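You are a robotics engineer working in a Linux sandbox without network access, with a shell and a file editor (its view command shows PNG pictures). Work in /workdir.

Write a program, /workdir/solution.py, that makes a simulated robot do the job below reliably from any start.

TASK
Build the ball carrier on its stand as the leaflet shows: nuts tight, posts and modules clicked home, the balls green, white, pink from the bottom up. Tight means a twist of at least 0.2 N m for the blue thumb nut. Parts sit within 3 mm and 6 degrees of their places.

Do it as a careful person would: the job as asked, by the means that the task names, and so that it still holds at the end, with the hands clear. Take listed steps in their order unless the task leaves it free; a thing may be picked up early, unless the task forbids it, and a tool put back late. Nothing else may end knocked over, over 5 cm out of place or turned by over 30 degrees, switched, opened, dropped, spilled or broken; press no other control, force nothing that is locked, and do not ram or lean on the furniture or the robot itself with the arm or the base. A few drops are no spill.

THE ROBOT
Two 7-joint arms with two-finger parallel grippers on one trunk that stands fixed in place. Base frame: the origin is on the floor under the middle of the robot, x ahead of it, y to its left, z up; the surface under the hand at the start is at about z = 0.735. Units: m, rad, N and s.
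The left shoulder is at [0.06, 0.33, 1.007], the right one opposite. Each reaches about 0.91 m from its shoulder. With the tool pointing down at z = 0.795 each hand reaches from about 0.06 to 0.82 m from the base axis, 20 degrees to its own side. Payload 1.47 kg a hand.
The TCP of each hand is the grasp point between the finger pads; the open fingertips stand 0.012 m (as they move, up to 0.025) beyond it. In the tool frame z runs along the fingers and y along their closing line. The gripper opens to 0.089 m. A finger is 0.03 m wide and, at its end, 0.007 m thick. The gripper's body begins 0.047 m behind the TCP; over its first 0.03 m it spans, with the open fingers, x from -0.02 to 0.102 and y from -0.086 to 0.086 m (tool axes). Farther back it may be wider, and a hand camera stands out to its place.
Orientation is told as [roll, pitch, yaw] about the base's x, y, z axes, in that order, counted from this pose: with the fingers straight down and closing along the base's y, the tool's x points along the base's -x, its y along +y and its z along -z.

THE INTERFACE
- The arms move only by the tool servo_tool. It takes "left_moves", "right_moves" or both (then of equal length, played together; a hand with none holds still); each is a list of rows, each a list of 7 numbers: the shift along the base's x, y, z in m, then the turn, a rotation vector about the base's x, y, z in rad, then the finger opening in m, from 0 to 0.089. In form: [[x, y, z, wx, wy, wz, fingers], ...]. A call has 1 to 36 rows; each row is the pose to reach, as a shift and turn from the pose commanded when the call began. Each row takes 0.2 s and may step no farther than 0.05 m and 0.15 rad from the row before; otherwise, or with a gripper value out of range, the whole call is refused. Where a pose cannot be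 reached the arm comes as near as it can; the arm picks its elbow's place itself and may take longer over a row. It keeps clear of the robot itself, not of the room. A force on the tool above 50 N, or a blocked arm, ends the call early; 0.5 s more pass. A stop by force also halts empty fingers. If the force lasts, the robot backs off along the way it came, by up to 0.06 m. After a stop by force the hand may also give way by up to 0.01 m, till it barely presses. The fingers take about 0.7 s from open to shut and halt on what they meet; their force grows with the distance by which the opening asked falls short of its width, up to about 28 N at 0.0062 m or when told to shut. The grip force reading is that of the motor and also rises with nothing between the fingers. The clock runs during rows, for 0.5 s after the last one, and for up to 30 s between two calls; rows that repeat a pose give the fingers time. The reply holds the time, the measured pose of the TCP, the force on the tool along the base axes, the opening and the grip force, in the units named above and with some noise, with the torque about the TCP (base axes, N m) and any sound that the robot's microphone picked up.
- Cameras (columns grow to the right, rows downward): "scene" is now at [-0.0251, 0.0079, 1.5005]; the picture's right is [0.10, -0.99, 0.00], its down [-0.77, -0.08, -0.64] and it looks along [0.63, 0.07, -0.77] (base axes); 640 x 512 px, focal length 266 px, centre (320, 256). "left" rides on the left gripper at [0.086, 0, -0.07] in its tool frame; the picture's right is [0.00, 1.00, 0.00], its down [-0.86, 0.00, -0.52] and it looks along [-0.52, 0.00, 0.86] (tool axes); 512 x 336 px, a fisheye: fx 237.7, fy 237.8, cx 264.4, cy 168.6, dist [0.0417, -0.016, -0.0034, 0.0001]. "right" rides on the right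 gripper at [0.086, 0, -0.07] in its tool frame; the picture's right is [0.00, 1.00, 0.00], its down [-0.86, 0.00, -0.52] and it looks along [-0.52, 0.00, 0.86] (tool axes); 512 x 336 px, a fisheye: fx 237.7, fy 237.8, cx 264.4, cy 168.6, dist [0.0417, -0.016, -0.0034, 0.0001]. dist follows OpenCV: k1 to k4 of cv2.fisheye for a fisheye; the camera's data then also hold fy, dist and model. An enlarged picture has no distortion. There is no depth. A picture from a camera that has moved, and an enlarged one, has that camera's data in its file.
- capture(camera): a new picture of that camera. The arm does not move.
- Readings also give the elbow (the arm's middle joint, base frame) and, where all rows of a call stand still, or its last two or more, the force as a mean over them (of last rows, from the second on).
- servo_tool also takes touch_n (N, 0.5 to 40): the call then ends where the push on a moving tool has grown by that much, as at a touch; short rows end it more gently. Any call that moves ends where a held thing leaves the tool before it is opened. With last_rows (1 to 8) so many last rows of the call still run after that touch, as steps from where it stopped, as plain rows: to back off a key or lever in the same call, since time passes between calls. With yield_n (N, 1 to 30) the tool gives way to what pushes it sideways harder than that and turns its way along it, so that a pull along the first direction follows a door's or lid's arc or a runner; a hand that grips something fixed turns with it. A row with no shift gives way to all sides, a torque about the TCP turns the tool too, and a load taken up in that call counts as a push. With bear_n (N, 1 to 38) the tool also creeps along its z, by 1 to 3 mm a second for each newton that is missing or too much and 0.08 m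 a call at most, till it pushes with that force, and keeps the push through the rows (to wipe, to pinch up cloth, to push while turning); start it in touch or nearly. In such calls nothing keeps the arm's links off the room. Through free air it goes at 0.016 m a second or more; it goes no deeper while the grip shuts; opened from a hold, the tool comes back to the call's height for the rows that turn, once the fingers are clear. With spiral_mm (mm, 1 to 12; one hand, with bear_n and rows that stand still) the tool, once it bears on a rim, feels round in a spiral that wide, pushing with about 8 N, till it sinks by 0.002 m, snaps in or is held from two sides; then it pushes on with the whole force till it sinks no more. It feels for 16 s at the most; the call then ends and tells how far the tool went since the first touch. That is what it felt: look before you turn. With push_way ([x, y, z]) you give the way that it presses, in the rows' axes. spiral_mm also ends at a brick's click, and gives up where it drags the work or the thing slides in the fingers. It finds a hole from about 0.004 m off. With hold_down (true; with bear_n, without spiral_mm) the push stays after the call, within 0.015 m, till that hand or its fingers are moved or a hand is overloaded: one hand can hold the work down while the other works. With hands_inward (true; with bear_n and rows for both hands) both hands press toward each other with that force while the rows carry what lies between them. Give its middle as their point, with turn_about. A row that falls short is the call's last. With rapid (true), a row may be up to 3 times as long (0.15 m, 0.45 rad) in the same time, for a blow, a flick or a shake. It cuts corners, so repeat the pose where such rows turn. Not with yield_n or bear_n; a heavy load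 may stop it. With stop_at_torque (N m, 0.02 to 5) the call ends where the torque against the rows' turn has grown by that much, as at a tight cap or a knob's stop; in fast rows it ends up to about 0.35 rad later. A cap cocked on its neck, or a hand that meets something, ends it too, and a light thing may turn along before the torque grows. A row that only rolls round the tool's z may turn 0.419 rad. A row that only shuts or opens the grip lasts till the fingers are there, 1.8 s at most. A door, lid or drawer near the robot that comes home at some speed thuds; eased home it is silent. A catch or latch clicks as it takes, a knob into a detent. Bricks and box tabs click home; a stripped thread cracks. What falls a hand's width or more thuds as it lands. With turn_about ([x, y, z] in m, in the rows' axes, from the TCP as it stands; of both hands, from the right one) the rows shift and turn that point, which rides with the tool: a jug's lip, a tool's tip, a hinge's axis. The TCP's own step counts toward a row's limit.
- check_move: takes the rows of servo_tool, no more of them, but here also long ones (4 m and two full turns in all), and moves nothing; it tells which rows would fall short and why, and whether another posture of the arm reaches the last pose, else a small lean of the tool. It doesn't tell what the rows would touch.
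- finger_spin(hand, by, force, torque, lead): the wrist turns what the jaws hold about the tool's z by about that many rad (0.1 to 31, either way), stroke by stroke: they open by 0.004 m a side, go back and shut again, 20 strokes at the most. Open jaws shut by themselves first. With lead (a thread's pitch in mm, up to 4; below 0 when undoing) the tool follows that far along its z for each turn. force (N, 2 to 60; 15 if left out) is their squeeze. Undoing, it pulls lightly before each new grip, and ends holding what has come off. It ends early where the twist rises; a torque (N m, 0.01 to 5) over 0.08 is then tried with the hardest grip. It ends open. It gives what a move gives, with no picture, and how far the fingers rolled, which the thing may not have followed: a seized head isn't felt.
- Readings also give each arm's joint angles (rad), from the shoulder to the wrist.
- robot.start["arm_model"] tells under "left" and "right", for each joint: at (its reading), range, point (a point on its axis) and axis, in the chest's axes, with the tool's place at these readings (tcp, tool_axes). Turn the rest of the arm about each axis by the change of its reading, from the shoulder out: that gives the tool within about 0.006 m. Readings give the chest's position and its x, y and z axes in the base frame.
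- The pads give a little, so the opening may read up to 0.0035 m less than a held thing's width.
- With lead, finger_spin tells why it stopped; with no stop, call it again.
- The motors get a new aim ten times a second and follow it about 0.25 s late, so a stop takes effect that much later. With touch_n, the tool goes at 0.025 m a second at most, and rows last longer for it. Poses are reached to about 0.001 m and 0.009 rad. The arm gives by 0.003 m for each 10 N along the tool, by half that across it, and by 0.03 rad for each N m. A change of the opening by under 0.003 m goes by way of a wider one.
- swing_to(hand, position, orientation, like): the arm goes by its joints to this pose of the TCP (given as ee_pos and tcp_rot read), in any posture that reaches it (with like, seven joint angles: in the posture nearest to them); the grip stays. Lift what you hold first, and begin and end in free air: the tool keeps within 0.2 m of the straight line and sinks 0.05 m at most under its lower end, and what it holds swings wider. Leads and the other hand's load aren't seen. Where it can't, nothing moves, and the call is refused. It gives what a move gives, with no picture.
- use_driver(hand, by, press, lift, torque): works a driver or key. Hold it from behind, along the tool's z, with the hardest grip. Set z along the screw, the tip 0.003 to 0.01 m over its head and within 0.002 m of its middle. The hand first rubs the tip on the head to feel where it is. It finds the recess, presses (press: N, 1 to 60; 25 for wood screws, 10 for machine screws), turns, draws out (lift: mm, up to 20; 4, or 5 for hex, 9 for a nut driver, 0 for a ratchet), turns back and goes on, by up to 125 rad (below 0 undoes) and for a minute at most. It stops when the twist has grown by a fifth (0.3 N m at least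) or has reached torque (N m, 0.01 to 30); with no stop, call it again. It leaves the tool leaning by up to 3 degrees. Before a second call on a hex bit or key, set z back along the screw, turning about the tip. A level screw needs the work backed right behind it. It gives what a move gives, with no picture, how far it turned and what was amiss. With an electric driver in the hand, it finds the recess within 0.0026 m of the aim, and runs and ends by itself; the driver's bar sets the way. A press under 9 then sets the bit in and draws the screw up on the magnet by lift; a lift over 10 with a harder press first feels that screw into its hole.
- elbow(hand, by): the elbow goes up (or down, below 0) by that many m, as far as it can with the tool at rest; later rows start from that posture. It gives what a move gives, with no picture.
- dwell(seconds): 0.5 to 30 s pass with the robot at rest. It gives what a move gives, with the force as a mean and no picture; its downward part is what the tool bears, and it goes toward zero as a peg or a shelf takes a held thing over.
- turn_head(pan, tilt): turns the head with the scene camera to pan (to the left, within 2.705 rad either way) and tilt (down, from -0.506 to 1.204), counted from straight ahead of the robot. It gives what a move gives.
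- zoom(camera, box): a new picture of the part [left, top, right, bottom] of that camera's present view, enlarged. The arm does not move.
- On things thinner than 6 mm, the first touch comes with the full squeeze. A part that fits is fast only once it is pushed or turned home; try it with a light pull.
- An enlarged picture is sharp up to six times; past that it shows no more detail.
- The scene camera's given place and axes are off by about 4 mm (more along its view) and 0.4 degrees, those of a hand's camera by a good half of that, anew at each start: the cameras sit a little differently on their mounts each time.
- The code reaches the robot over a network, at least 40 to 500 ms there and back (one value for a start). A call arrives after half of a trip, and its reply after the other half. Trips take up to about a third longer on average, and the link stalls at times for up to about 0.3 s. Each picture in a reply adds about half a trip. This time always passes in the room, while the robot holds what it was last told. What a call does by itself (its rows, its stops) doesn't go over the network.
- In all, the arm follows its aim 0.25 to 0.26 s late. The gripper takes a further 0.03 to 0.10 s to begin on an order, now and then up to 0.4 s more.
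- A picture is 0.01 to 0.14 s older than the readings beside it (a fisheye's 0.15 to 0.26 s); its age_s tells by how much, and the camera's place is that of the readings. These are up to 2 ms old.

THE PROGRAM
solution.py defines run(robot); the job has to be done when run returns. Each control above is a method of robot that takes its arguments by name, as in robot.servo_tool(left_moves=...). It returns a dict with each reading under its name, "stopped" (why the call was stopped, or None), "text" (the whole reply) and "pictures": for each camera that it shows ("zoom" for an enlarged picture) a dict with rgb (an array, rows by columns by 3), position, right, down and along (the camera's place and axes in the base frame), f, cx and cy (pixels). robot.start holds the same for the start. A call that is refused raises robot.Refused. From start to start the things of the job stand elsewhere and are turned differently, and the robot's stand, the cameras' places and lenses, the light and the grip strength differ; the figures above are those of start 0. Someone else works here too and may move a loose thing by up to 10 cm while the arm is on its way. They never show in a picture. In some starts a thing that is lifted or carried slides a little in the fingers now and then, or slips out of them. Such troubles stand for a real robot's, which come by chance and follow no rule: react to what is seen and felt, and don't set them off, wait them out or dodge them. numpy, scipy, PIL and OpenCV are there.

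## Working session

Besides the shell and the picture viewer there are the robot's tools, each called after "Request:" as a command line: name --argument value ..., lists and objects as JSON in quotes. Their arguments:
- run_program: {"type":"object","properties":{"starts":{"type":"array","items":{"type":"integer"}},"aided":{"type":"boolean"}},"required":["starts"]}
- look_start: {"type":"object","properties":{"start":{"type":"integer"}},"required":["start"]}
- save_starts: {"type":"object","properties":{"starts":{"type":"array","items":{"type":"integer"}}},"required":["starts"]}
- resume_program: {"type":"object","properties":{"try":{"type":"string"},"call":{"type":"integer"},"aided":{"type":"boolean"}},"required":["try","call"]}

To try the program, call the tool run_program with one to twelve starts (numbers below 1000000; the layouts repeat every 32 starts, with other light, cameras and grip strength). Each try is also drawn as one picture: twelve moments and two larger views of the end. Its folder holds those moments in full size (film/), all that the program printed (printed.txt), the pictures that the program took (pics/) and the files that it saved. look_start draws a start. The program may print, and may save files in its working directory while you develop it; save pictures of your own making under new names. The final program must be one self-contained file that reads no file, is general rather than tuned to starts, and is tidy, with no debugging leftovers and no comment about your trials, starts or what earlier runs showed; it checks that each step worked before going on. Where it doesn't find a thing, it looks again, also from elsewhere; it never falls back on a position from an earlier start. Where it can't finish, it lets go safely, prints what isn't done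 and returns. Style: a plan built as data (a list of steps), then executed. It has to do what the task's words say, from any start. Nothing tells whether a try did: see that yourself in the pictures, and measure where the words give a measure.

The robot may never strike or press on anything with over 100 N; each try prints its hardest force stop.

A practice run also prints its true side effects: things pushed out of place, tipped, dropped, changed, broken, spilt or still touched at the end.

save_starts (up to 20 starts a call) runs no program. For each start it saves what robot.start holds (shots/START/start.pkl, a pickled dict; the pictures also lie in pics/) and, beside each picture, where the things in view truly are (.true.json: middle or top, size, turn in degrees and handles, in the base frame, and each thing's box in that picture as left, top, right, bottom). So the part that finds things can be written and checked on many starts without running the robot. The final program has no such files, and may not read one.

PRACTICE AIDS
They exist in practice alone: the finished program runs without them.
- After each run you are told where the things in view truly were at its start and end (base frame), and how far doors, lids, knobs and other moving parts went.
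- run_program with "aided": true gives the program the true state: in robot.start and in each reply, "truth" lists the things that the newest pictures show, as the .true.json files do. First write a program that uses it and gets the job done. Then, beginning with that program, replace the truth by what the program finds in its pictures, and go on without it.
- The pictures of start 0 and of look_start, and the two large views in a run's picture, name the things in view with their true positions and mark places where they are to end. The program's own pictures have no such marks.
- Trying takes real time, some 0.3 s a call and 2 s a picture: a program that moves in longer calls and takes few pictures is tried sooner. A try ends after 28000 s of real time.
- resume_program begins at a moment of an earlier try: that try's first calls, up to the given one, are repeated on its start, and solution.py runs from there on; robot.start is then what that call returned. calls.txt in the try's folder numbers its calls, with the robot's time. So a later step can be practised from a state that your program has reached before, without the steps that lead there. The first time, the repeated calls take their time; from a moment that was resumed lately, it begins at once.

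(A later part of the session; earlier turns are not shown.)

```bash
cd /workdir && cat src/70_eyes.py src/40_arm.py
```

```text
# ------------------------------------------------------------------ looking

WORK_AREA = np.array([[0.24, -0.5], [0.92, 0.66]])
FIXTURES = ("post holder", "ball tray", "wheel tray")
SWING_Z = 1.1                                # the tool is above all things, even if it dips
SURE = 0.55                                  # a search's score that leaves no doubt
RECOGNISED = 0.72                            # the same for the share of a lost part's edges
PROPPED = (1, 1, 6 * MM, 0.04, 0.04, 1)      # the freedom of a thing that may lie on a tray
MEASURED = (2 * MM, 2 * MM, 0.3 * MM, 0.01, 0.01, 0.03)     # the same for one whose pose is known well
CARRYING_STEP = 0.016                        # of a row, with a part in the hand
# The share of its edges that a part shows from close by if it stands upright.
LEAST_SHARE = {"chassis": 0.35, "nut": 0.6, "headlamp": 0.68, "motor": 0.55, "battery": 0.72, "receiver": 0.65}


class Mover:
    """Takes the hands from place to place, one at a time and clear of all that is known."""

    def __init__(self, link, world):
        self.link, self.world = link, world
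        self.arms = [Arm(link, side) for side in ("left", "right")]

    def travel(self, arm, goal):
        """Take an empty hand somewhere, with the other one out of the way."""
        for other in self.arms:
            if other is not arm:
                self.park(other)
        if arm.parked or arm.twisted:
            self.swing(arm, raised(arm, goal, SWING_Z))
        arm.parked = False
        self.lead(arm, self.way(arm, arm.aim, goal))

    def way(self, arm, start, goal, load=None):
        path = route(arm, start, goal, arm.roll, max(arm.opening, arm.width), self.world.cloud(), load)
        if path is None:
            raise Trouble("no clear way for the hand")
        return resampled([start] + path, CARRYING_STEP if load else 0.035)

    def lead(self, arm, way):
        stop = arm.follow(way, still=1)
        if stop and (stop != "out of reach" or length(arm.tool[:3, 3] - way[-1][:3, 3]) > 0.01):
            raise Trouble(stop)

    def swing(self, arm, goal):
        """Take an empty hand up above all things, and there into a fresh posture."""
        if arm.aim[2, 3] < SWING_Z - 0.01:
            top = raised(arm, arm.aim, SWING_Z)
            path = route(arm, arm.aim, top, arm.roll, arm.width, self.world.cloud())
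            arm.follow(resampled([arm.aim] + (path or [backed(arm.aim, LOOK_BACK), top]), 0.035))
        return arm.tool[2, 3] > SWING_Z - 0.02 and arm.swing(goal)

    def park(self, arm):
        """Take an arm out of the way and out of the head's view."""
        goal = pose([0.27, arm.sign * 0.54, SWING_Z], rotation=tool_axes(arm.sign * 2.6))
        if not arm.parked and not self.swing(arm, goal):
            self.lead(arm, self.way(arm, arm.aim, goal))
        arm.parked = True

    def vantage(self, arms, point, distance, yaws=np.arange(0, 360, 30), unlike=None):
        """A hand and its pose for a look at the point; the yaws count from the arm's bearing.

        The look is steep; or, given earlier views, slanting, open and from another side than they.
        """
        ray, cloud = np.array([-0.375, 0, 0.927]), around(self.world.cloud(), point)
        options = []
        for farther, lean, yaw, arm in product((1, 1.3), (0, 20, -20, 40, -40), yaws, arms):
            axes = tool_axes(arm.bearing(point) + np.radians(yaw)) @ turn([0, np.radians(lean), 0])
            tool = pose(point - axes @ (CAMERA[:3, 3] + farther * distance * ray), rotation=axes)
            options.append(((lean / 25) ** 2 + 10 * (farther - 1) + strain(arm, [tool]) + 0.3 * arm.parked, arm, tool))
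        eyes = np.array([apply(tool, CAMERA[:3, 3]) for _, _, tool in options])
        sights = unit(eyes - point)
        costs = np.array([cost for cost, _, _ in options]) + 10 * np.abs((1 if unlike is None else 0.9) - sights[:, 2])
        if unlike is not None:
            costs += 6 * sum((shape.struck(frame, point + 0.015 * sights, sights) >= 0 for shape, frame in self.world.others()), 0)
            costs += sum(8 * np.maximum(0, 1 - length(sights - unit(view.eye - point)) / 0.7) for view in unlike)
        for index in np.argsort(costs):
            _, arm, tool = options[index]
            if costs[index] < np.inf and clearance(arm, tool, OPEN, cloud) > MARGIN and tool[2, 3] > CRUISE_Z:
                return arm, tool
        return None, None


class Lookout:
    """Keeps the world up to date by the head's camera and the hands'."""

    def __init__(self, link, world, mover):
        self.link, self.world, self.mover = link, world, mover
        self.mount = np.eye(4)
        self.lens = self.view = self.before = None

    def overview(self):
        """The whole work area from the head, with the arms out of the way."""
        for arm in self.mover.arms:
            self.mover.park(arm)
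        if self.lens is None:
            self.link.call("turn_head", pan=0.08, tilt=0.9)
            self.lens = self.link.call("capture", camera="scene")["pictures"]["scene"]
        corners = View(self.lens).project(np.array([[x, y, TABLE_Z] for x, y in product(*WORK_AREA.T)]))
        (left, top), (right, bottom) = corners.min(0).astype(int), corners.max(0).astype(int)
        width = int(0.56 * (right - left))
        top = (top + bottom) // 2 - int(0.45 * width)
        tiles = [self.link.call("zoom", camera="scene", box=[int(x), int(top), int(x + width), int(top + 0.8 * width)])
                 for x in (left, right - width)]
        self.view = View(stitched(*(tile["pictures"]["zoom"] for tile in tiles)), self.mount)
        return self.view

    def peek(self, arms, point, distance, radius, **options):
        """A hand's view of a patch of the bench, or None if no hand gets there."""
        arm, tool = self.mover.vantage(arms, point, distance, **options)
        if arm is None:
            return None
        arm.opening = OPEN
        self.mover.travel(arm, tool)
        return arm.look(point + radius * np.array([[1, 0, 0], [-1, 0, 0], [0, 1, 0], [0, -1, 0]]))

    def spots(self, view, name, centre, half_spans, least=SURE, itself=None, rests=(UPRIGHT,)):
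        """Poses of a thing of that name in a view, at places that no other is known to fill."""
        found = search(view, name, centre, half_spans, self.world.others(itself), rests=rests)
        return [frame for frame, score in found if score > least and self.world.vacant(name, frame, itself)]

    def sweep(self, first):
        """Views by the hands of patches all over the work area, from one point outward."""
        patches = [np.array([x, y, TABLE_Z]) for x in (0.72, 0.42) for y in (-0.27, 0.05, 0.4)]
        for patch in sorted([first * [1, 1, 0] + UP * TABLE_Z, *patches], key=lambda patch: length(patch - first)):
            view = self.peek(self.mover.arms, patch, 0.34, 0.22)
            if view:
                yield view, patch

    def seek(self, name, least=SURE):
        """The pose of a thing that stands upright: looked for from the head, then by the hands."""
        centre, half_spans = WORK_AREA.mean(0), np.ptp(WORK_AREA, axis=0) / 2
        for frame in self.spots(self.view, name, centre, half_spans, least):
            return frame
        hints = self.spots(self.view, name, centre, half_spans, 0.35) + [pose([*centre, TABLE_Z])]
        for view, patch in self.sweep(hints[0][:3, 3]):
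            for frame in self.spots(view, name, patch, (0.22, 0.22)):
                return frame
        raise Trouble(f"the {name} is nowhere to be seen")

    def survey(self):
        """Find the fixtures and all the parts, and set the cameras right. Tells that it is through."""
        world, view = self.world, self.overview()
        world.things.clear()
        world.things.append(Thing("stand", self.seek("stand"), "fixed"))
        for aside in (0.01, 0.8):
            guess = pose(world.one("stand").frame[:3, 3] + [0.145, aside, 0])
            frame = locate(view, "leaflet", guess, 0.09, 0.15)[0]
            world.things.append(Thing("leaflet", locate(view, "leaflet", frame, 0.02, 0.04)[0], "fixed"))
        for name in FIXTURES:
            world.things.append(Thing(name, self.seek(name, least=0.47), "fixed"))
        world.things += [Thing("post", frame) for frame in world.sockets()]
        unseen = [step.part for step in PLAN if step.part != "post"] + ["gear"]
        for name in sorted(unseen, key=lambda name: name == "white ball"):
            for frame in self.spots(view, name, WORK_AREA.mean(0), np.ptp(WORK_AREA, axis=0) / 2)[:1]:
                world.things.append(Thing(name, frame, "fixed" if name == "gear" else "loose"))
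                unseen.remove(name)
        if "deck" in unseen:
            world.things.append(Thing("deck", self.seek("deck")))
            unseen.remove("deck")
        for arm in self.mover.arms[::-1]:
            self.calibrate_hand(arm)
        self.calibrate_head()
        for name in unseen:
            if name != "gear":
                world.things.append(Thing(name, self.seek(name)))
        return True

    def calibrate_hand(self, arm):
        """Measure how a hand's camera sits and tints, by looking at both ends of the deck from two sides."""
        deck = self.world.one("deck")
        for _ in range(3):
            views = [self.peek([arm], apply(deck.frame, [x, 0, 0.01]), 0.19, 0.085, yaws=yaws)
                     for x, yaws in ((-0.06, (90, 60)), (0.06, (90, 60)), (0.06, (270, 240)), (-0.06, (270, 240)))]
            views = [view for view in views if view]
            if len(views) > 2:
                arm.bench, others = np.median([view.bench_colour() for view in views], 0), self.world.others(deck)
                for view in views:
                    view.bench = arm.bench
                start = locate(views[0], "deck", deck.frame, 0.025, 0.05, others)[0]
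                mount, frame, share = calibrate(views, deck.shape, start, others)
                log("calibrated", arm.side, len(views), share, mount[:3, 3] / MM, np.degrees(turn_between(np.eye(4), mount)), frame)
                if share > 0.6:
                    arm.mount = mount
                    return
            self.refresh()
        raise Trouble("a hand's camera could not be set right")

    def calibrate_head(self):
        """Correct the head's camera, and all that it found, by what the hands see of the fixtures."""
        eye, axes = self.view.eye, self.view.frame[:3, :3]
        rows, offsets, measured = [], [], {}
        for thing in map(self.world.one, ("wheel tray", "stand", "post holder")):
            view = self.peek(self.mover.arms, thing.middle, 0.2 if thing.name == "stand" else 0.3, thing.shape.radius + 0.02)
            if view is None:
                continue
            frame, share, guess = max(((*locate(view, thing.name, guess, 0.025, 0.04, self.world.others(thing)), guess)
                                       for guess in both_ways(thing.name, thing.frame)), key=lambda tried: tried[1])
            log("fixture", thing.name, share, frame, thing.frame)
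            if share > 0.4:
                thing.frame, measured[thing] = guess, frame
                for end in (thing.shape.low, thing.shape.high):
                    seen, true = apply(thing.frame, end), apply(frame, end)
                    for normal in np.linalg.svd([seen - eye])[2][1:]:
                        rows.append(np.hstack([normal @ axes, np.cross(seen - eye, normal) @ axes]))
                        offsets.append((true - seen) @ normal)
        if self.world.one("stand") not in measured:
            raise Trouble("the stand could not be measured")
        step = robust_step(np.array(rows), np.array(offsets), 0.1, 0.03, [4 * MM] * 3 + [0.007] * 3, np.zeros(6))
        change = self.view.frame @ pose(step[:3], rotation=turn(step[3:])) @ inverse(self.view.frame)
        self.mount = self.mount @ pose(step[:3], rotation=turn(step[3:]))
        self.view.remount(self.mount)
        for thing in self.world.things:
            ray = apply(change, thing.middle) - self.view.eye
            shift = self.view.eye + ray * (thing.middle[2] - self.view.eye[2]) / ray[2] - thing.middle
            thing.frame = measured.get(thing, moved(thing.frame, shift, UP * yaw_of(change)))
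        for post, frame in zip(self.world.named("post"), self.world.sockets()):
            post.frame = frame

    def refresh(self):
        """Check from the head that the loose parts lie where they were; look for those that are lost."""
        view = self.overview()
        for thing in self.world.things:
            if thing.state == "loose" and thing.name != "post" and not thing.astray or thing.name == "gear":
                if locate(view, thing.name, thing.frame, 5 * MM, 0.04, self.world.others(thing))[1] < 0.45:
                    for frame in self.spots(view, thing.name, thing.middle, (0.16, 0.16), SURE, thing)[:1]:
                        if length(apply(frame, thing.shape.middle) - thing.middle) > 0.012:
                            log("moved", thing.name, thing.frame, frame)
                            thing.frame, thing.examined = frame, False
        for thing in self.world.things:
            if thing.state == "lost":
                self.find(thing)
        self.before = view

    def find(self, thing):
        """Look for a part that has fallen or was moved, and measure it from close by.

        The longer that takes, the poorer a fit will do.
        """
        tried, best, sure = [], (None, 0), min(RECOGNISED, LEAST_SHARE.get(thing.name, 1) + 0.2)
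        for point in self.leads(thing):
            if all(length(point - other) > 0.035 for other in tried):
                tried.append(point)
                frame, share = self.examine(thing, point)
                if share > 0.4 and length(apply(frame, thing.shape.middle) - point) > 0.035:
                    frame, share = self.examine(thing, apply(frame, thing.shape.middle), frame)
                best = max(best, (frame, share), key=lambda one: one[1])
            if best[1] > sure - 0.025 * len(tried):
                break
        if best[1] < sure - 0.2:
            raise Trouble(f"the {thing.name} is nowhere to be seen")
        thing.frame, thing.state, thing.examined = best[0], "loose", True
        log("found", thing.name, thing.frame, thing.astray)

    def leads(self, thing):
        """Points near which a lost part may lie, the likeliest first."""
        cloud, last = self.world.cloud(), thing.middle
        for ray in changes(self.view, self.before or self.view, thing.shape, WORK_AREA):
            for height in (0.015, 0.07, 0.15, 0.24):
                point = self.view.eye + ray * (TABLE_Z + height - self.view.eye[2]) / ray[2]
                if height < 0.02 or length(cloud - point).min() < 0.03:
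                    yield point
        for frame in self.spots(self.view, thing.name, WORK_AREA.mean(0), np.ptp(WORK_AREA, axis=0) / 2, 0.45, thing)[:2]:
            yield apply(frame, thing.shape.middle)
< truncated lines 263-279 >
...pe, frame), np.array([[[*apply(frame, shape.middle)[:2], TABLE_Z]]])
            if height < -0.012 or not self.view.over_bench(foot).all() or not self.world.vacant(name, frame, thing):
                return 0
            return 1 if height > -4 * MM and min(height, shape.gap(frame, cloud, 0.01)) < 7 * MM else 0.5

        guesses = [thing.frame if guess is None else guess] + sketches(views, name, point, span)
        frame, share = reconstruct(views, name, guesses, self.world.others(thing), credit)
        log("examine", name, point / MM, len(views), share, frame, keep(views, name, point, self.world))
        if frame is None or len(views) < 2:
            return None, 0
        frame = straightened(name, facing(views, name, frame))
        for rest in RESTS.get(name, [UPRIGHT]) if lowest(shape, frame) < 3 * MM else ():
            lying = resting(name, rest)
            error = np.cross(frame[:3, :3] @ lying[2, :3], UP)
            if frame[2, :3] @ lying[2, :3] > 0 and length(error) < min(0.1, 4 * MM / shape.radius):
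                frame = turned(frame, shape.middle, error)
                frame = fit(views, shape, moved(frame, -UP * lowest(shape, frame)), LYING, self.world.others(thing))[0]
        return frame, share

    def inspect(self, arm, thing):
        """Measure a loose thing from close by. Tells whether it is there."""
        view = arm.look(apply(thing.frame, thing.shape.hull), 22)
        others = self.world.others(thing)
        if thing.examined:
            frame, share = locate(view, thing.name, thing.frame, 4 * MM, 0, others, MEASURED)
        elif thing.name == "post":
            frame, share = locate(view, "post", thing.frame, 4 * MM, 0, others, (1, 1, MM, 0.02, 0.02, 1e-5))
        elif thing.shape.radius > 0.1:
            frame, share = locate(view, thing.name, thing.frame, 7 * MM, 0.03, others)
        else:
            found = search(view, thing.name, thing.middle, (thing.shape.radius + 0.02,) * 2, others, 2, False)
            frame, share = found[0] if found else (thing.frame, 0)
            frame = facing([view], thing.name, frame)
            if any(tray.shape.gap(tray.frame, apply(frame, thing.shape.skin), MM) < MM
                   for tray in map(self.world.one, FIXTURES)):
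                frame, share = fit([view], thing.shape, frame, PROPPED if thing.name in FOLDS else PROPPED[:3] + (1e-5,) * 3,
                                   others, (4, 3, 2, 1.5, 1.2, 1.2))
        log("inspect", thing.name, share, frame, thing.frame)
        there = share > (0.33 if thing.examined else LEAST_SHARE.get(thing.name, 0.5))
        if there:
            off = yaw_of(frame) - yaw_of(thing.frame)
            same = off - wrap(off, 2 * np.pi / FOLDS[thing.name]) if thing.name in FOLDS else off
            thing.frame = frame if thing.examined else frame @ pose(yaw=-same)
        return there

    def confirm(self, arm, thing, step):
        """Whether a part that a hand has just left is seen at its place on the carrier."""
        shape, place, others = thing.shape, thing.frame, self.world.others(thing)
        view = arm.look(near(thing.skin, place[:3, 3], 0.085), 22)
        if thing.name in BALLS:
            cap = thing.skin[length(thing.skin - thing.middle - 0.026 * unit(UP + unit(view.eye - thing.middle))) < 0.014]
            colour = np.full(len(cap), shape.solids[0].colour)
            log("verify", view.sample(colour, cap).mean(), place, place)
            if view.sample(colour, cap).mean() > 0.4:
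                return True
        else:
            frame, share = fit([view], shape, place, MEASURED, others, (4, 3, 2, 1.2, 1.2))
            log("verify", share, frame, place)
            if share > 0.48 and step.fits(facing([view], thing.name, frame), place):
                return True
        frame, share = self.examine(thing, thing.middle)
        return share > min(0.52, LEAST_SHARE.get(thing.name, 1) + 0.1) and step.fits(frame, place)
# -------------------------------------------------------------------- arms

POINTING_DOWN = np.diag([-1.0, 1.0, -1.0])
CAMERA = pose([0.086, 0.0, -0.07], rotation=np.array(
    [[0.0, -0.8557, -0.5174], [1.0, 0.0, 0.0], [0.0, -0.5174, 0.8557]]))
OPEN = 0.089
PACE = 0.025                                # between the stations of a hand's way
FINGER_HALF = 15                            # half a finger's width, mm
UPPER_ARM, FOREARM, FOREARM_RADIUS = 0.2977, 0.3512, 0.06
WRIST_BACK, WRIST_ASIDE = 0.247, 0.076      # the wrist's pivot, from the TCP
FOREARM_KINK = 0.2225                       # between the forearm and its rolling axis


def tip_reach(opening):
    """How far the fingertips stand beyond the TCP."""
    return float(np.interp(opening, [0.0, 0.014, 0.034, 0.054, 0.07, 0.089],
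                           [0.0245, 0.0252, 0.0248, 0.0223, 0.0188, 0.0125]))


@lru_cache(maxsize=None)
def jaws_shape(opening_mm):
    """The two fingers with their knuckles, in the tool's frame."""
    jaw, tip = opening_mm / 2, tip_reach(opening_mm * MM) / MM
    pads = [(2 * FINGER_HALF, thick, near, far) for thick, near, far in ((7.5, 0, 4), (10.5, 4, 8), (13, 8, 42))]
    links = [(18, 29, 38, 53), (18, 54 - 0.28 * jaw, 53, tip + 90)]
    return Shape([block("", (0, side * (jaw + thick / 2), tip - (near + far) / 2), (wide, thick, far - near))
                  for wide, thick, near, far in pads + links for side in BOTH])


PALM = Shape([block("", (0, 0, -62.5), (40, 104, 29), 4)])
HAND_BODY = Shape(PALM.solids + [block("", (-9, 0, -116), (92, 104, 78), 8), rod("", (0, 0, -222), 88, 134),
                                 block("", (92, 0, -81), (28, 28, 28)), block("", (65, 0, -108), (70, 26, 46))])


@lru_cache(maxsize=None)
def hand_shape(opening_mm):
    """The whole gripper with its camera and the wrist."""
    return Shape(jaws_shape(opening_mm).solids + HAND_BODY.solids)


def tool_axes(yaw, lean=(0, 0, 0)):
    """The axes of a tool that points down at this yaw and is then leant by a rotation vector."""
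    return turn(lean) @ turn(UP * yaw) @ POINTING_DOWN


def yaw_and_lean(tool):
    axis = np.cross(-UP, tool[:3, 2])
    lean = unit(axis) * np.arctan2(length(axis), -tool[2, 2])
    return yaw_of(turn(-lean) @ tool[:3, :3] @ POINTING_DOWN), lean


def backed(tool, distance):
    """The tool drawn back along its own axis."""
    return moved(tool, -distance * tool[:3, 2])


def glide(start, end, step=0.04, angle=0.12):
    """Poses on the straight, shortest way from start (left out) to end."""
    shift, twist = end[:3, 3] - start[:3, 3], turn_between(start, end)
    count = int(max(length(shift) / step, length(twist) / angle)) + 1
    return [moved(start, shift * k / count, twist * k / count) for k in range(1, count + 1)]


def resampled(poses, step, angle=0.13):
    """Evenly spaced poses along a chain of them, whose first is left out."""
    shifts = np.diff([each[:3, 3] for each in poses], axis=0)
    twists = np.array([turn_between(start, end) for start, end in zip(poses, poses[1:])])
    marks = np.cumsum([0, *np.maximum(length(shifts) / step, length(twists) / angle) + 1e-9])
    places = np.interp(np.linspace(0, marks[-1], int(marks[-1]) + 2)[1:-1], marks, range(len(poses)))
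    return [moved(poses[int(k)], shifts[int(k)] * (k % 1), twists[int(k)] * (k % 1)) for k in places] + [poses[-1]]


@dataclass
class Posture:
    elbow: np.ndarray
    wrist: np.ndarray
    slack: float        # how much farther the arm could stretch
    bend: float         # between forearm and tool; the wrist is singular at 0
    roll: float         # of the last joint; it ends just short of 0 and of a full turn

    def workable(self, slack=0.006, roll=0.2):
        return (self.slack > slack and self.slack < 0.47 and 0.22 < self.bend < 2.4
                and roll < self.roll < 2 * np.pi - roll)


class Arm:
    """One arm with its gripper and camera."""

    def __init__(self, link, side):
        self.link, self.side = link, side
        self.sign = 1 if side == "left" else -1
        self.shoulder = np.array([0.06, self.sign * 0.33, 1.007])
        self.aim = self.tool
        self.opening, self.parked = OPEN, False
        self.shunned = []       # poses of the tool at which something went wrong
        self.mount, self.bench = np.eye(4), None     # the camera's error of place, and its colour of the bench
        self.lens = link.robot.start["pictures"][side]

    def reading(self, name):
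        return np.array(self.link.readings[f"{self.side}_{name}"])

    @property
    def tool(self):
        axes = Rotation.from_euler("xyz", self.reading("tcp_rot")).as_matrix() @ POINTING_DOWN
        return pose(self.reading("ee_pos"), rotation=axes)

    @property
    def width(self):
        return float(self.reading("gripper_width"))

    def bearing(self, point):
        return np.arctan2(*(point - self.shoulder)[1::-1])

    def posture(self, tool):
        """How the arm stands, elbow up, with the tool at that pose."""
        axis = tool[:3, 2]
        forearm = unit(self.shoulder - tool[:3, 3]) * [1, 1, 0]
        for _ in range(4):
            aside = unit(forearm - axis * (forearm @ axis))
            wrist = tool[:3, 3] - WRIST_BACK * axis + WRIST_ASIDE * aside
            span = length(self.shoulder - wrist)
            inward = (self.shoulder - wrist) / span
            upward = unit(UP - inward * inward[2])
            rise = np.arccos(np.clip((span ** 2 + FOREARM ** 2 - UPPER_ARM ** 2) / (2 * span * FOREARM), -1, 1))
            forearm = inward * np.cos(rise + FOREARM_KINK) + upward * np.sin(rise + FOREARM_KINK)
        elbow = wrist + FOREARM * (inward * np.cos(rise) + upward * np.sin(rise))
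        bend = np.arccos(np.clip(-forearm @ axis, -1, 1))
        if np.cross(forearm, axis) @ np.cross(inward, upward) > 0:
            bend = -bend
        roll = np.arctan2(aside @ tool[:3, 1], aside @ tool[:3, 0]) % (2 * np.pi)
        return Posture(elbow, wrist, UPPER_ARM + FOREARM - span, bend, roll)

    def sweep(self, start, end, roll=None):
        """Poses from start (left out) to end that turn the wrist the way its end stops allow."""
        (yaw0, lean0), (yaw1, lean1) = yaw_and_lean(start), yaw_and_lean(end)
        roll = self.posture(start).roll if roll is None else roll
        expected = (self.posture(end).roll - roll + self.bearing(end[:3, 3]) - self.bearing(start[:3, 3]))
        twist = expected + wrap(yaw1 - yaw0 - expected)
        shift = end[:3, 3] - start[:3, 3]
        count = int(max(length(shift) / PACE, (abs(twist) + length(lean1 - lean0)) / 0.13)) + 1
        return [pose(start[:3, 3] + shift * t, rotation=tool_axes(yaw0 + twist * t, lean0 + (lean1 - lean0) * t))
                for t in np.arange(1, count + 1) / count]

    @property
    def roll(self):
        return np.pi + self.sign * self.reading("joint angles")[6]

    @property
    def twisted(self):
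        """Whether the elbow has wandered far to the side."""
        return abs(self.reading("joint angles")[2]) > 1.0

    def follow(self, poses, still=0, **options):
        """Lead the tool through the poses. Gives None, or why it stopped short."""
        poses = list(poses) + [poses[-1]] * still
        while poses:
            rows, line = [], [self.aim]
            for target in poses[:36]:
                twist = turn_between(self.aim, target)
                if rows and length(twist) > 2.9:
                    break
                rows.append([*map(float, target[:3, 3] - self.aim[:3, 3]), *map(float, twist), self.opening])
                line.append(target)
            reply = self.link.call("servo_tool", **{f"{self.side}_moves": rows}, **options)
            trouble = reply["stopped"] or ("out of reach" if "out of reach" in reply["text"] else None)
            self.aim = self.tool if trouble or "bear_n" in options else line[-1]
            if "lies on the row's line" in reply["text"]:
                self.aim = min((at for start, end in zip(line, line[1:]) for at in [start, *glide(start, end, 0.5 * MM)]),
                               key=lambda at: length(at[:3, 3] - self.aim[:3, 3]))
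            if trouble:
                return trouble
            poses = poses[len(rows):]
        return None

    def slide(self, target, step=0.03, still=0, **options):
        return self.follow(glide(self.aim, target, step), still, **options)

    def swing(self, tool):
        """Go by the joints to a pose in free air, with the elbow up. Tells whether that worked."""
        posture = self.posture(tool)
        like = [-self.sign * self.bearing(posture.wrist), 0, 0, 1.7, 0, 1.4, self.sign * (posture.roll - np.pi)]
        angles = Rotation.from_matrix(tool[:3, :3] @ POINTING_DOWN).as_euler("xyz")
        try:
            self.link.call("swing_to", hand=self.side, position=tool[:3, 3].tolist(),
                           orientation=angles.tolist(), like=[float(angle) for angle in like])
        except self.link.robot.Refused as refusal:
            log("refused", refusal)
            return False
        there = length(self.tool[:3, 3] - tool[:3, 3]) < 2.5 * MM and length(turn_between(self.tool, tool)) < 0.015
        self.aim = tool if there else self.tool
        return there

    def set_fingers(self, opening, rows=1):
        self.opening = float(np.clip(opening, 0.0, OPEN))
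        return self.follow([self.aim] * rows)

    def look(self, points, border=8):
        """An enlarged view of the points through this arm's camera."""
        camera = self.tool @ CAMERA
        lens = dict(self.lens, position=camera[:3, 3], right=camera[:3, 0], down=camera[:3, 1], along=camera[:3, 2])
        pixels = View(lens, bench=self.bench).project(points)
        view = View(self.link.zoom(self.side, pixels, border, self.lens), self.mount, self.bench)
        view.jaws = [(jaws_shape(round(self.width / MM)), self.tool), (PALM, self.tool)]
        return view


class Link:
    """The robot's controls, with the newest readings and a count of the clicks."""

    def __init__(self, robot):
        self.robot = robot
        self.readings = robot.start
        self.clicks = 0         # snaps heard, less the pops of joints that came apart again

    def call(self, control, **arguments):
        reply = getattr(self.robot, control)(**arguments)
        if "left_ee_pos" in reply:
            self.readings = reply
        for line in reply["text"].splitlines():
            if line.startswith("heard:"):
                self.clicks += line.count("snap") - line.count("pop")
        return reply

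    def zoom(self, camera, pixels, border, lens):
        """An enlarged picture of the box round these pixels."""
        size = np.array(lens["rgb"].shape[1::-1])
        middle = np.clip((pixels.min(0) + pixels.max(0)) / 2, 24, size - 24)
        half = np.maximum((pixels.max(0) - pixels.min(0)) / 2 + border, 40)
        box = [*np.maximum(middle - half, 0), *np.minimum(middle + half, size)]
        return self.call("zoom", camera=camera, box=[int(v) for v in box])["pictures"]["zoom"]
```

```bash
cd /workdir && cat src/50_world.py; cat dev/r_tip.py; grep -E "MOVE|DRAG|DROP|TROUBLE|examine|dragged|moved" runs/027_start38/log.txt | sed 's/np.float64//g' | cut -c1-200 | head -40
```

```text
# ------------------------------------------------------- world and planning

LOOK_BACK = 0.07        # how far before a grasp the hand stops to look
LIFT = 0.03             # how far a part goes straight up before it travels
LET_GO = 0.007          # how much the jaws open to leave a part
MARGIN = 0.018          # what a travelling hand keeps from everything
SKIM = 0.003            # how high a part goes while it is drawn out from under another
CRUISE_Z = 0.825        # no empty hand travels lower
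RANK_COST = dict.fromkeys(("post", *BALLS), 2.5)    # of each later grip of a part, where that is more than usual
HEIGHT_COST = 25        # how much longer a load's way counts for each metre that it could fall
CHEAP = 0.1             # costs that differ by less count as the same


class Trouble(Exception):
    """A move went wrong; it can be tried again after a fresh look round."""


@dataclass(eq=False)
class Thing:
    name: str
    frame: np.ndarray
    state: str = "loose"        # or "fixed", "held", "lost", "built"
    examined: bool = False      # it was lost, and has been measured from several sides
    step: object = None         # of the plan, in which it was built in

    @property
    def shape(self):
        return SHAPES[self.name]

    @property
    def middle(self):
        return apply(self.frame, self.shape.middle)

    @property
    def skin(self):
        return apply(self.frame, self.shape.skin)

    @property
    def astray(self):
        """Whether it has fallen over, or onto something."""
        return self.examined and (tilt_of(self.frame) > 0.04 or lowest(self.shape, self.frame) > 2.5 * MM)


class World:
    """What is known to stand on the bench."""

    def __init__(self):
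        self.things = []

    def named(self, name, state=None):
        return [thing for thing in self.things if thing.name == name and state in (None, thing.state)]

    def one(self, name):
        return self.named(name)[0]

    def standing(self, *left_out):
        return [thing for thing in self.things if thing.state not in ("held", "lost") and thing not in left_out]

    def others(self, *left_out):
        return [(thing.shape, thing.frame) for thing in self.standing(*left_out)]

    def cloud(self, *left_out):
        return np.vstack([np.zeros((0, 3))] + [thing.skin for thing in self.standing(*left_out)])

    def vacant(self, name, frame, itself=None):
        """Whether a thing of that name could be at that pose without being, or being in, another."""
        body, middle = apply(frame, SHAPES[name].skin[::5]), apply(frame, SHAPES[name].middle)
        return all(other.shape.gap(other.frame, body, MM) > -6 * MM
                   and (other.name != name or length(other.middle - middle) > 0.015) for other in self.standing(itself))

    def built(self, step):
        """The part that stands on the carrier for a step of the plan, or None."""
        return next((thing for thing in self.things if thing.state == "built" and thing.step is step), None)

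    def sockets(self):
        """The poses of posts in their holder."""
        return [self.one("post holder").frame @ pose([x * MM, 0, 0.015]) for x in HOLDER_X]


@dataclass(eq=False)
class Grasp:
    tool: np.ndarray        # in the part's frame
    width: float
    kind: tuple             # grasps of one kind differ only by a symmetry of the part
    cost: float             # for a poor hold


def holds(name, grip, yaw, roll):
    """Ways to close on a grip: lean, the tool's axes, how far aside and how deep in mm, and a cost.

    A part that may fall over can also be taken from all round, and with the corner of a pad.
    """
    level = tool_axes(np.radians(yaw)) @ turn(np.radians([roll, 0, 0]))
    for lean in (0, -10, 10, -20, 20, -30, 30, -42, 42, -52, 52):
        axes = level @ turn(np.radians([0, lean, 0]))
        slope, steep = abs(axes[2, 0]), -axes[2, 2]
        too_low = grip.floor - (grip.middle[2] - grip.depth * steep - FINGER_HALF * slope)
        aside = np.clip(too_low / slope, 0, grip.play) if lean else 0
        depth = grip.depth - max(0, too_low - aside * slope) / steep
        if depth > 0:
            yield lean, axes, round(aside * np.sign(axes[2, 0]), 2), round(depth, 2), 0
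    for lean in range(-170, 190, 10) if name in RESTS and not roll else ():
        axes = level @ turn(np.radians([0, lean, 0]))
        for depth, side in product((9, 6, 3), (0, -1, 1)):
            yield lean, axes, side * (FINGER_HALF - depth), depth, 3 + (9 - depth) ** 2 / 9 + 0.5 * abs(side)


@lru_cache(maxsize=None)
def grasps_of(name):
    """All the ways to take a part."""
    result = []
    for rank, grip in enumerate(GRIPS[name]):
        tip = tip_reach(grip.width * MM) / MM
        for yaw, roll in product(grip.yaws, grip.rolls):
            plain = yaw % (360 // FOLDS[name]) if name in FOLDS else 0
            family, middle = (rank, plain, roll * (name != "wheelset")), turn(UP * np.radians(yaw - plain)) @ grip.middle
            for lean, axes, aside, depth, cost in holds(name, grip, yaw, roll):
                result.append(Grasp(pose((middle + axes @ [aside, 0, depth - tip]) * MM, rotation=axes),
                                    grip.width * MM, (rank,) if name in BALLS else (*family, lean, aside, depth),
                                    RANK_COST.get(name, 0.4) * rank + cost))
    return result


def slant_cost(tools):
    """A cost for how far tools are from pointing down."""
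    lean, roll = np.moveaxis(np.degrees(np.arcsin(np.clip(tools[..., 2, :2], -1, 1))), -1, 0)
    return np.where(tools[..., 2, 2] < -0.45, (lean / 16) ** 2 + (roll / 22) ** 2, np.inf)


def lowest(shape, frame):
    """How high above the bench a shape begins."""
    return (shape.skin @ frame[2, :3]).min() + frame[2, 3] - TABLE_Z


def clearance(arm, tool, opening, cloud, load=None, enough=0.02):
    """How far the hand, the forearm and a load (its shape and pose in the hand) keep from a cloud."""
    gap = min(enough, apply(tool, HAND_BODY.hull)[:, 2].min() - TABLE_Z)
    gap = hand_shape(round(opening / MM)).gap(tool, cloud, gap)
    if load and gap > 0:
        gap = load[0].gap(tool @ load[1], cloud, min(gap, lowest(load[0], tool @ load[1])))
    posture = arm.posture(tool)
    tall = cloud[cloud[:, 2] > posture.wrist[2] - 0.09] - posture.wrist
    forearm = unit(posture.elbow - posture.wrist)
    beside = tall - np.clip(tall @ forearm, 0, FOREARM)[:, None] * forearm
    return min(gap, length(beside).min(initial=1) - FOREARM_RADIUS)


def around(cloud, point):
    """The part of a cloud that a hand working at the point could meet."""
    return cloud[length(cloud[:, :2] - point[:2]) < 0.15 + 1.5 * (cloud[:, 2] - TABLE_Z)]


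def strain(arm, tools):
    """A cost for how near the arm comes to its limits at these poses; infinite beyond them."""
    postures = [arm.posture(tool) for tool in tools]
    other_arm = min(length((point - arm.shoulder * [1, -1, 1])[:2]) for point in (tools[0][:3, 3], postures[0].wrist))
    if other_arm < 0.27 or not all(posture.workable() for posture in postures):
        return np.inf
    failures = sum(length(tools[0][:3, 3] - tool[:3, 3]) < 0.03 and length(turn_between(tools[0], tool)) < 0.4
                   for tool in arm.shunned)
    return 2 * failures + max(max(0, 1 - posture.slack / 0.035) ** 2 * 3 + max(0, abs(posture.roll - np.pi) - 2.3) * 2
                              + max(0, 0.45 - posture.bend) * 5 for posture in postures)


def crowding(gap):
    return (max(0, 6 * MM - gap) / (2.5 * MM)) ** 2


def blindness(tool, point, cloud):
    """A cost for what stands in the hand camera's line of sight to a point."""
    line = apply(tool, CAMERA[:3, 3]) - point
    tall = cloud[cloud[:, 2] > point[2] + 0.04] - point
    beside = tall - np.clip(tall @ line / (line @ line), 0, 1)[:, None] * line
    return 1 - length(beside).min(initial=0.012) / 0.012


def jaws_fit(grasp, tool, cloud):
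    """Whether the closed fingers stay off the bench and off all other things."""
    jaws = jaws_shape(round(grasp.width / MM) + 1)
    return apply(tool, jaws.hull)[:, 2].min() > TABLE_Z + 0.5 * MM and jaws.gap(tool, cloud, MM) > 0.3 * MM


def headroom_cost(arm, tool, opening, cloud):
    """A cost for what keeps a hand from coming straight down to a pose."""
    rises = [rise for rise in (0.04, 0.09, 0.14, 0.19) if tool[2, 3] + rise < cloud[:, 2].max(initial=0) + 0.03]
    return 4 * any(clearance(arm, raised(arm, tool, tool[2, 3] + rise), opening, cloud, enough=6 * MM) < 5 * MM
                   for rise in rises)


def way_out(thing, cloud):
    """The level shift that best frees a thing from what overhangs it, with a cost for that and for any rubbing."""
    def cost(shift):
        stations = [shift + UP * LIFT / 2, shift + UP * LIFT] + [shift * part + UP * SKIM for part in (0.5, 1) if shift.any()]
        rubbing = sum(np.maximum(0, -thing.shape.gaps(moved(thing.frame, at), cloud, 0)).sum() for at in stations)
        return 6 * np.tanh(rubbing / (0.02 if thing.examined else 0.004)) + shift.any() + 20 * length(shift)

    shifts = [np.zeros(3)]
    if cost(shifts[0]) > 1:
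        shifts += [turn(UP * yaw)[:, 0] * far for far in (0.012, 0.025, 0.045) for yaw in np.arange(8) * np.pi / 4]
    return min(((shift, cost(shift)) for shift in shifts), key=lambda way: way[1])


def pick_cost(arm, thing, grasp, cloud, shift):
    """The cost of taking a thing in that way and out by that shift, and the opening with which to come down on it."""
    tool = thing.frame @ grasp.tool
    looking, lifted = backed(tool, LOOK_BACK), moved(tool, shift + UP * LIFT)
    cost = strain(arm, [tool, looking, lifted]) if jaws_fit(grasp, tool, cloud) else np.inf
    if cost == np.inf or hand_shape(round(grasp.width / MM) + 3).gap(tool, thing.skin, MM) < 0:
        return np.inf, None
    if shift.any() and not jaws_fit(grasp, moved(tool, shift + UP * SKIM), cloud):
        return np.inf, None
    cost += blindness(looking, thing.middle if thing.examined else thing.frame[:3, 3], cloud)
    if thing.name == "post":
        cost += 4 * max(0, 1 - length(apply(inverse(thing.frame) @ looking, CAMERA[:3, 3])[:2]) / 0.045)
    best = np.inf, None
    for spare in (14 * MM, 8 * MM):
        opening = min(grasp.width + spare, OPEN)
        if clearance(arm, tool, opening, cloud, enough=2 * MM) > 1.2 * MM:
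            gap = min(clearance(arm, at, opening, cloud, enough=6 * MM)
                      for at in (backed(tool, 5 * MM), backed(tool, 0.03), looking, lifted))
            if gap > 1.5 * MM:
                best = min(best, (cost + crowding(min(gap, (opening - grasp.width) / 2)), opening))
            if gap >= 6 * MM:
                break
    if best[1] is None:
        return best
    return best[0] + max(headroom_cost(arm, at, best[1], cloud) for at in (looking, lifted)), best[1]


def place_cost(arm, grasp, berth, cloud):
    """The cost of bringing a part, held in that way, down to a berth."""
    tool = berth.frame @ grasp.tool
    hover = moved(tool, UP * berth.hover)
    if berth.spun and length(backed(grasp.tool, 0.1)[:2, 3]) + length(grasp.tool[:2, 3]) > MM:
        return np.inf
    cost = strain(arm, [tool, hover, backed(tool, LOOK_BACK)]) if jaws_fit(grasp, tool, cloud) else np.inf
    opening = min(grasp.width + LET_GO, OPEN)
    if cost == np.inf or clearance(arm, tool, opening, cloud, enough=MM) < 0.5 * MM:
        return np.inf
    poses = [moved(tool, UP * 5 * MM), hover, backed(tool, 0.025), backed(tool, LOOK_BACK)]
    poses += [moved(poses[0], rotation_vector=UP * yaw) for yaw in np.arange(1, 8 * berth.spun) * np.pi / 4]
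    gap = min(clearance(arm, at, opening, cloud, enough=6 * MM) for at in poses)
    if gap < MM:
        return np.inf
    return (cost + crowding(gap) + 2.5 * blindness(hover, berth.frame[:3, 3], cloud)
            + headroom_cost(arm, hover, opening, cloud))


@dataclass
class Berth:
    """Where a part is let go, and from how far above it comes down."""
    frame: np.ndarray
    hover: float = 0.03
    spun: bool = False


@dataclass
class Move:
    arm: Arm
    thing: Thing
    pick: Grasp
    opening: float
    place: Grasp
    cost: float


@dataclass
class Touch:
    """The closed fingertips on a part's top, and how far they draw it along."""
    arm: Arm
    thing: Thing
    tool: np.ndarray
    shift: np.ndarray
    cost: float


class Picker:
    """The ways for these arms to take one thing out of a cloud, each worked out when first needed."""

    def __init__(self, arms, thing, cloud):
        self.arms, self.thing, self.cloud = arms, thing, cloud
        self.round_thing = around(cloud, thing.middle)
        self.grasps = grasps_of(thing.name)
        self.tools = np.array([grasp.tool for grasp in self.grasps])
        self.shift, freeing = way_out(thing, self.round_thing)
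        self.plain_costs = freeing + slant_cost(thing.frame @ self.tools) + [grasp.cost for grasp in self.grasps]
        self.picks = {}

    def best(self, berth=None, bound=np.inf):
        """The cheapest move under a bound that takes the thing and, if a berth is given, brings it there."""
        best, twins, places = None, {}, {}
        for grasp, slant in zip(self.grasps, slant_cost(berth.frame @ self.tools)) if berth else ():
            if slant < bound:
                twins.setdefault(grasp.kind, []).append((slant, grasp))
        least = {kind: min(slant for slant, _ in each) for kind, each in twins.items()}
        floors = self.plain_costs + [least.get(grasp.kind, np.inf) if berth else 0 for grasp in self.grasps]
        for index, arm in product(np.argsort(floors, kind="stable"), self.arms):
            pick, plain = self.grasps[index], self.plain_costs[index]
            if floors[index] >= bound - CHEAP:
                break
            if plain + places.get((arm, pick.kind), [0])[0] >= bound - CHEAP:
                continue
            if (arm, pick) not in self.picks:
                self.picks[arm, pick] = pick_cost(arm, self.thing, pick, self.round_thing, self.shift)
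            cost, opening = self.picks[arm, pick]
            if floors[index] + cost < bound:
                if (arm, pick.kind) not in places:
                    places[arm, pick.kind] = self.best_place(arm, twins[pick.kind], berth) if berth else (0, pick)
                total = plain + cost + places[arm, pick.kind][0]
                if total < bound:
                    place = places[arm, pick.kind][1] if berth else pick
                    best, bound = Move(arm, self.thing, pick, opening, place, total), total
        return best

    def best_place(self, arm, twins, berth):
        best, cloud = (np.inf, None), around(self.cloud, berth.frame[:3, 3])
        for slant, grasp in sorted(twins, key=lambda twin: twin[0]):
            if slant < best[0] - CHEAP:
                best = min(best, (slant + place_cost(arm, grasp, berth, cloud), grasp), key=lambda one: one[0])
        return best


def raised(arm, tool, height):
    """The tool lifted to at least that height, and drawn in as far as the arm's reach asks for."""
    tool = moved(tool, UP * max(0, height - tool[2, 3]))
    inward = unit((arm.shoulder - tool[:3, 3]) * [1, 1, 0])
    for _ in range(30):
        if arm.posture(tool).slack > 0.005:
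            break
        tool = moved(tool, 0.01 * inward)
    return tool


def route(arm, start, goal, roll, opening, cloud, load=None):
    """Poses that lead from start to goal, clear of the cloud and no higher than need be; or None.

    A load goes round things rather than high over them, but never out beyond all of them.
    """
    line = [start] + arm.sweep(start, goal, roll)
    ends = {0: start, len(line) - 1: goal}
    floor = max(end[2, 3] + LIFT - lowest(load[0], end @ load[1]) for end in (start, goal)) if load else CRUISE_Z
    heights = sorted({start[2, 3], goal[2, 3], *(floor + PACE * np.arange(-4, (1.3 - floor) / PACE))})
    across, lanes = PACE * unit(np.cross(UP, goal[:3, 3] - start[:3, 3])), 4 if load else 0
    inmost = np.min([cloud.min(0, initial=np.inf) + 0.06, start[:3, 3], goal[:3, 3]], 0)[:2] - MM
    first, last = ((place, 0, heights.index(end[2, 3])) for place, end in ends.items())
    turning = 0.15 * length(turn_between(*line[:2]))

    @lru_cache(maxsize=None)
    def point(place, lane, level):
        return np.array([*line[place][:2, 3], heights[level]]) + across * lane

    @lru_cache(maxsize=None)
    def nearby(place):
        return near(cloud, line[place][:3, 3], 0.36)

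    @lru_cache(maxsize=None)
    def station(place, lane, level):
        tool = moved(line[place], point(place, lane, level) - line[place][:3, 3])
        if (place, lane, level) not in (first, last):
            tool = raised(arm, tool, 0)
            too_low = heights[level] < min(floor, ends[place][2, 3] if place in ends and not lane else floor)
            if too_low or lane and any(tool[:2, 3] < inmost) or not arm.posture(tool).workable(0, -1):
                return tool, -np.inf
        return tool, clearance(arm, tool, opening, nearby(place), load, MARGIN)

    def stride(one, other):
        return length(point(*one) - point(*other)) + turning * abs(one[0] - other[0])

    def exposure(stop):
        return HEIGHT_COST * max(0, heights[stop[2]] - floor) if load else 0

    def passable(one, other):
        needed = min(0.6 * MARGIN, stride(one, other) / 2 + MM)
        for end in (first, last):
            if one[:2] == other[:2] == end[:2]:
                needed = min(station(*end)[1] - 2 * MM, 4 * MM)
        return min(station(*one)[1], station(*other)[1]) >= needed

    queue, visited = [(0, 0, [first, first])], set()
    while queue:
        _, cost, path = heappop(queue)
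        stop = path[-1]
        if stop in visited or not passable(*path[-2:]):
            continue
        if stop == last:
            return [station(*each)[0] for each in path[2:]]
        visited.add(stop)
        dread = 30 * (1 - station(*stop)[1] / MARGIN) + exposure(stop)
        for ahead, aside, rise in product((0, 1), (-1, 0, 1), (-1, 0, 1)):
            place, lane, level = onward = stop[0] + ahead, stop[1] + aside, stop[2] + rise
            if onward not in visited and place < len(line) and abs(lane) <= lanes and 0 <= level < len(heights):
                total = cost + stride(stop, onward) * (1 + dread)
                climb = abs(exposure(last) ** 2 - exposure(onward) ** 2) / (2 * HEIGHT_COST)
                heappush(queue, (total + 1.5 * stride(onward, last) + climb, total, path + [onward]))
    return None
def run(robot):
    b=Builder(robot); b.persist(b.lookout.survey); w=b.world; P=b.planner; H=b.handler
    try:
      for name,rest,up,k in (('chassis',(60,0,0),0.016,0),('cross',(80,-80,0),0.003,19)):
        th=w.one(name); b.lookout.refresh(); pk=Picker(b.mover.arms,th,w.cloud(th)); move=None
        for spot in [pose([*th.middle[:2],TABLE_Z],yaw_of(th.frame))@resting(name,rest)]+list(islice(P.clear_spots(th,PLAN[k],b.lookout.view,pk.cloud,rest),12)):
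            spot=moved(spot,UP*up); move=pk.best(Berth(spot),60)
            if move: break
        if not move: print(name,'stays'); continue
        h=H.grip(move); H.carry(h,h.tool_for(moved(spot,UP*0.03))); h.arm.slide(h.tool_for(spot),0.005); h.arm.set_fingers(h.width+0.03); H.let_go(h,spot,'lost')
        def fix():
            b.lookout.refresh(); print(name,'tilt %.0f'%np.degrees(tilt_of(th.frame)),end='; ')
            if not th.astray: return True
            b.move_toward(PLAN[0] if k==0 else b.unfinished()[0])
        b.persist(fix)
    except Exception as e:
        import traceback; print(traceback.format_exc()[-300:])
    b.withdraw()
67 t160 examine chassis (438.67 516.93 750.00) 3 0.52 [446.6 516.3 3.3 y90.1 t-1.1,-2.1] exam001
88 t238 MOVE chassis left -1 0.02 [446.6 516.3 3.3 y90.1 t-1.1,-2.1] to None (0, 180, 0, 0, (0.0), (10.0))
112 t289 MOVE wheelset left 0 0.00 [734.2 244.2 0.3 y101.5] to [572.3 329.5 0.3 y0.0] (0, 90, 0, 0, (0.0), (5.5))
131 t323 MOVE deck left 0 0.00 [572.7 -98.5 -0.0 y-89.5] to [472.3 529.5 0.0 y90.0] (0, 180, 0, 0, (0.0), (5.0))
151 t367 MOVE headlamp right 10 6.62 [738.8 3.8 -0.0 y-56.1] to [552.3 45.4 0.0 y-90.0] (1, 270, 0, 10, 6, 9)
154 t379 TROUBLE the headlamp lies otherwise than was planned for
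162 t387 MOVE headlamp right 10 4.82 [741.9 -0.6 0.0 y-57.6] to [552.3 45.4 0.0 y-90.0] (1, 270, 0, 10, (0.0), (10.0))
181 t423 MOVE pink ball right 10 0.50 [746.7 -106.8 -0.0 y0.4] to [532.3 -70.5 0.0 y0.0] (0,)
199 t465 MOVE headlamp left 0 0.00 [552.3 45.4 0.0 y-90.0] to [552.3 53.5 0.0 y90.0] (0, 0, 0, 0, (0.0), (12.0))
219 t503 MOVE wheelset left 0 0.00 [572.3 329.5 0.3 y0.0] to [552.3 169.5 0.3 y0.0] (0, 90, 0, 0, (0.0), (5.5))
238 t538 TROUBLE no hand can bring the chassis
242 t538 TROUBLE no hand can bring the chassis
246 t538 TROUBLE no hand can bring the chassis
250 t538 TROUBLE no hand can bring the chassis
254 t538 TROUBLE no hand can bring the chassis
258 t538 TROUBLE no hand can bring the chassis
262 t538 TROUBLE no hand can bring the chassis
266 t538 TROUBLE no hand can bring the chassis
```

```bash
cd /workdir && ls runs/027_start38 runs/027_start38/film | head -50; sed -n 55,112p runs/027_start38/log.txt | sed 's/np.float64//g' | cut -c1-220
```

```text
runs/027_start38:
arms.txt
calls.txt
exam001.pkl
film
film.png
log.txt
pics
printed.txt
solution.py

runs/027_start38/film:
00_0s.png
01_39s.png
02_64s.png
03_84s.png
04_118s.png
05_156s.png
06_221s.png
07_280s.png
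08_335s.png
09_399s.png
10_500s.png
11_578s.png
202 t477 inspect headlamp 0.84 [549.9 47.2 -0.0 y-90.1] [552.3 45.4 0.0 y-90.0]
205 t482 closed 30.40 29.70 (28.10) (-0.30 0.25 0.41) elbow (0.77 0.58 -0.32)
208 t490 review [552.4 53.7 29.7 y90.1 t0.1,0.1] kept 0.15 [550.5 53.6 29.7 y89.9 t0.1,0.0] slid 0.69 [550.7 54.1 26.9 y91.3 t5.1,-2.7] 30.10
210 t492 above [551.4 54.1 13.1 y90.2 t0.0,-0.1] [552.3 53.5 0.0 y90.0]
211 t495    > servo_tool stopped in row 12 (left hand): TOUCH
211 t495 lowered 0.60 [551.9 53.5 0.6 y90.2 t0.0,-0.1] (0.90 -0.90 0.20) (0.00 0.02 0.03)
219 t503 MOVE wheelset left 0 0.00 [572.3 329.5 0.3 y0.0] to [552.3 169.5 0.3 y0.0] (0, 90, 0, 0, (0.0), (5.5))
222 t515 inspect wheelset 0.58 [569.6 331.3 0.3 y0.1] [572.3 329.5 0.3 y0.0]
225 t521 closed 14.00 14.00 (28.10) (-0.08 -0.43 0.40) elbow (1.37 5.71 2.43)
227 t525 review [553.1 169.8 30.6 y0.1] kept 0.57 [551.6 167.7 30.6 y-0.2 t0.6,-0.1] slid 0.67 [552.3 168.1 31.5 y0.1 t1.8,-2.2] 14.00
229 t527 above [552.6 169.1 13.6 y-0.2 t0.1,-0.1] [552.3 169.5 0.3 y0.0]
230 t530    > servo_tool stopped in row 13 (left hand): TOUCH
230 t530 lowered 0.37 [552.7 169.2 0.7 y-0.2 t0.1,-0.1] (-1.10 -0.50 0.10) (0.01 0.03 -0.01)
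238 t538 TROUBLE no hand can bring the chassis
242 t538 TROUBLE no hand can bring the chassis
246 t538 TROUBLE no hand can bring the chassis
250 t538 TROUBLE no hand can bring the chassis
254 t538 TROUBLE no hand can bring the chassis
258 t538 TROUBLE no hand can bring the chassis
262 t538 TROUBLE no hand can bring the chassis
266 t538 TROUBLE no hand can bring the chassis
```

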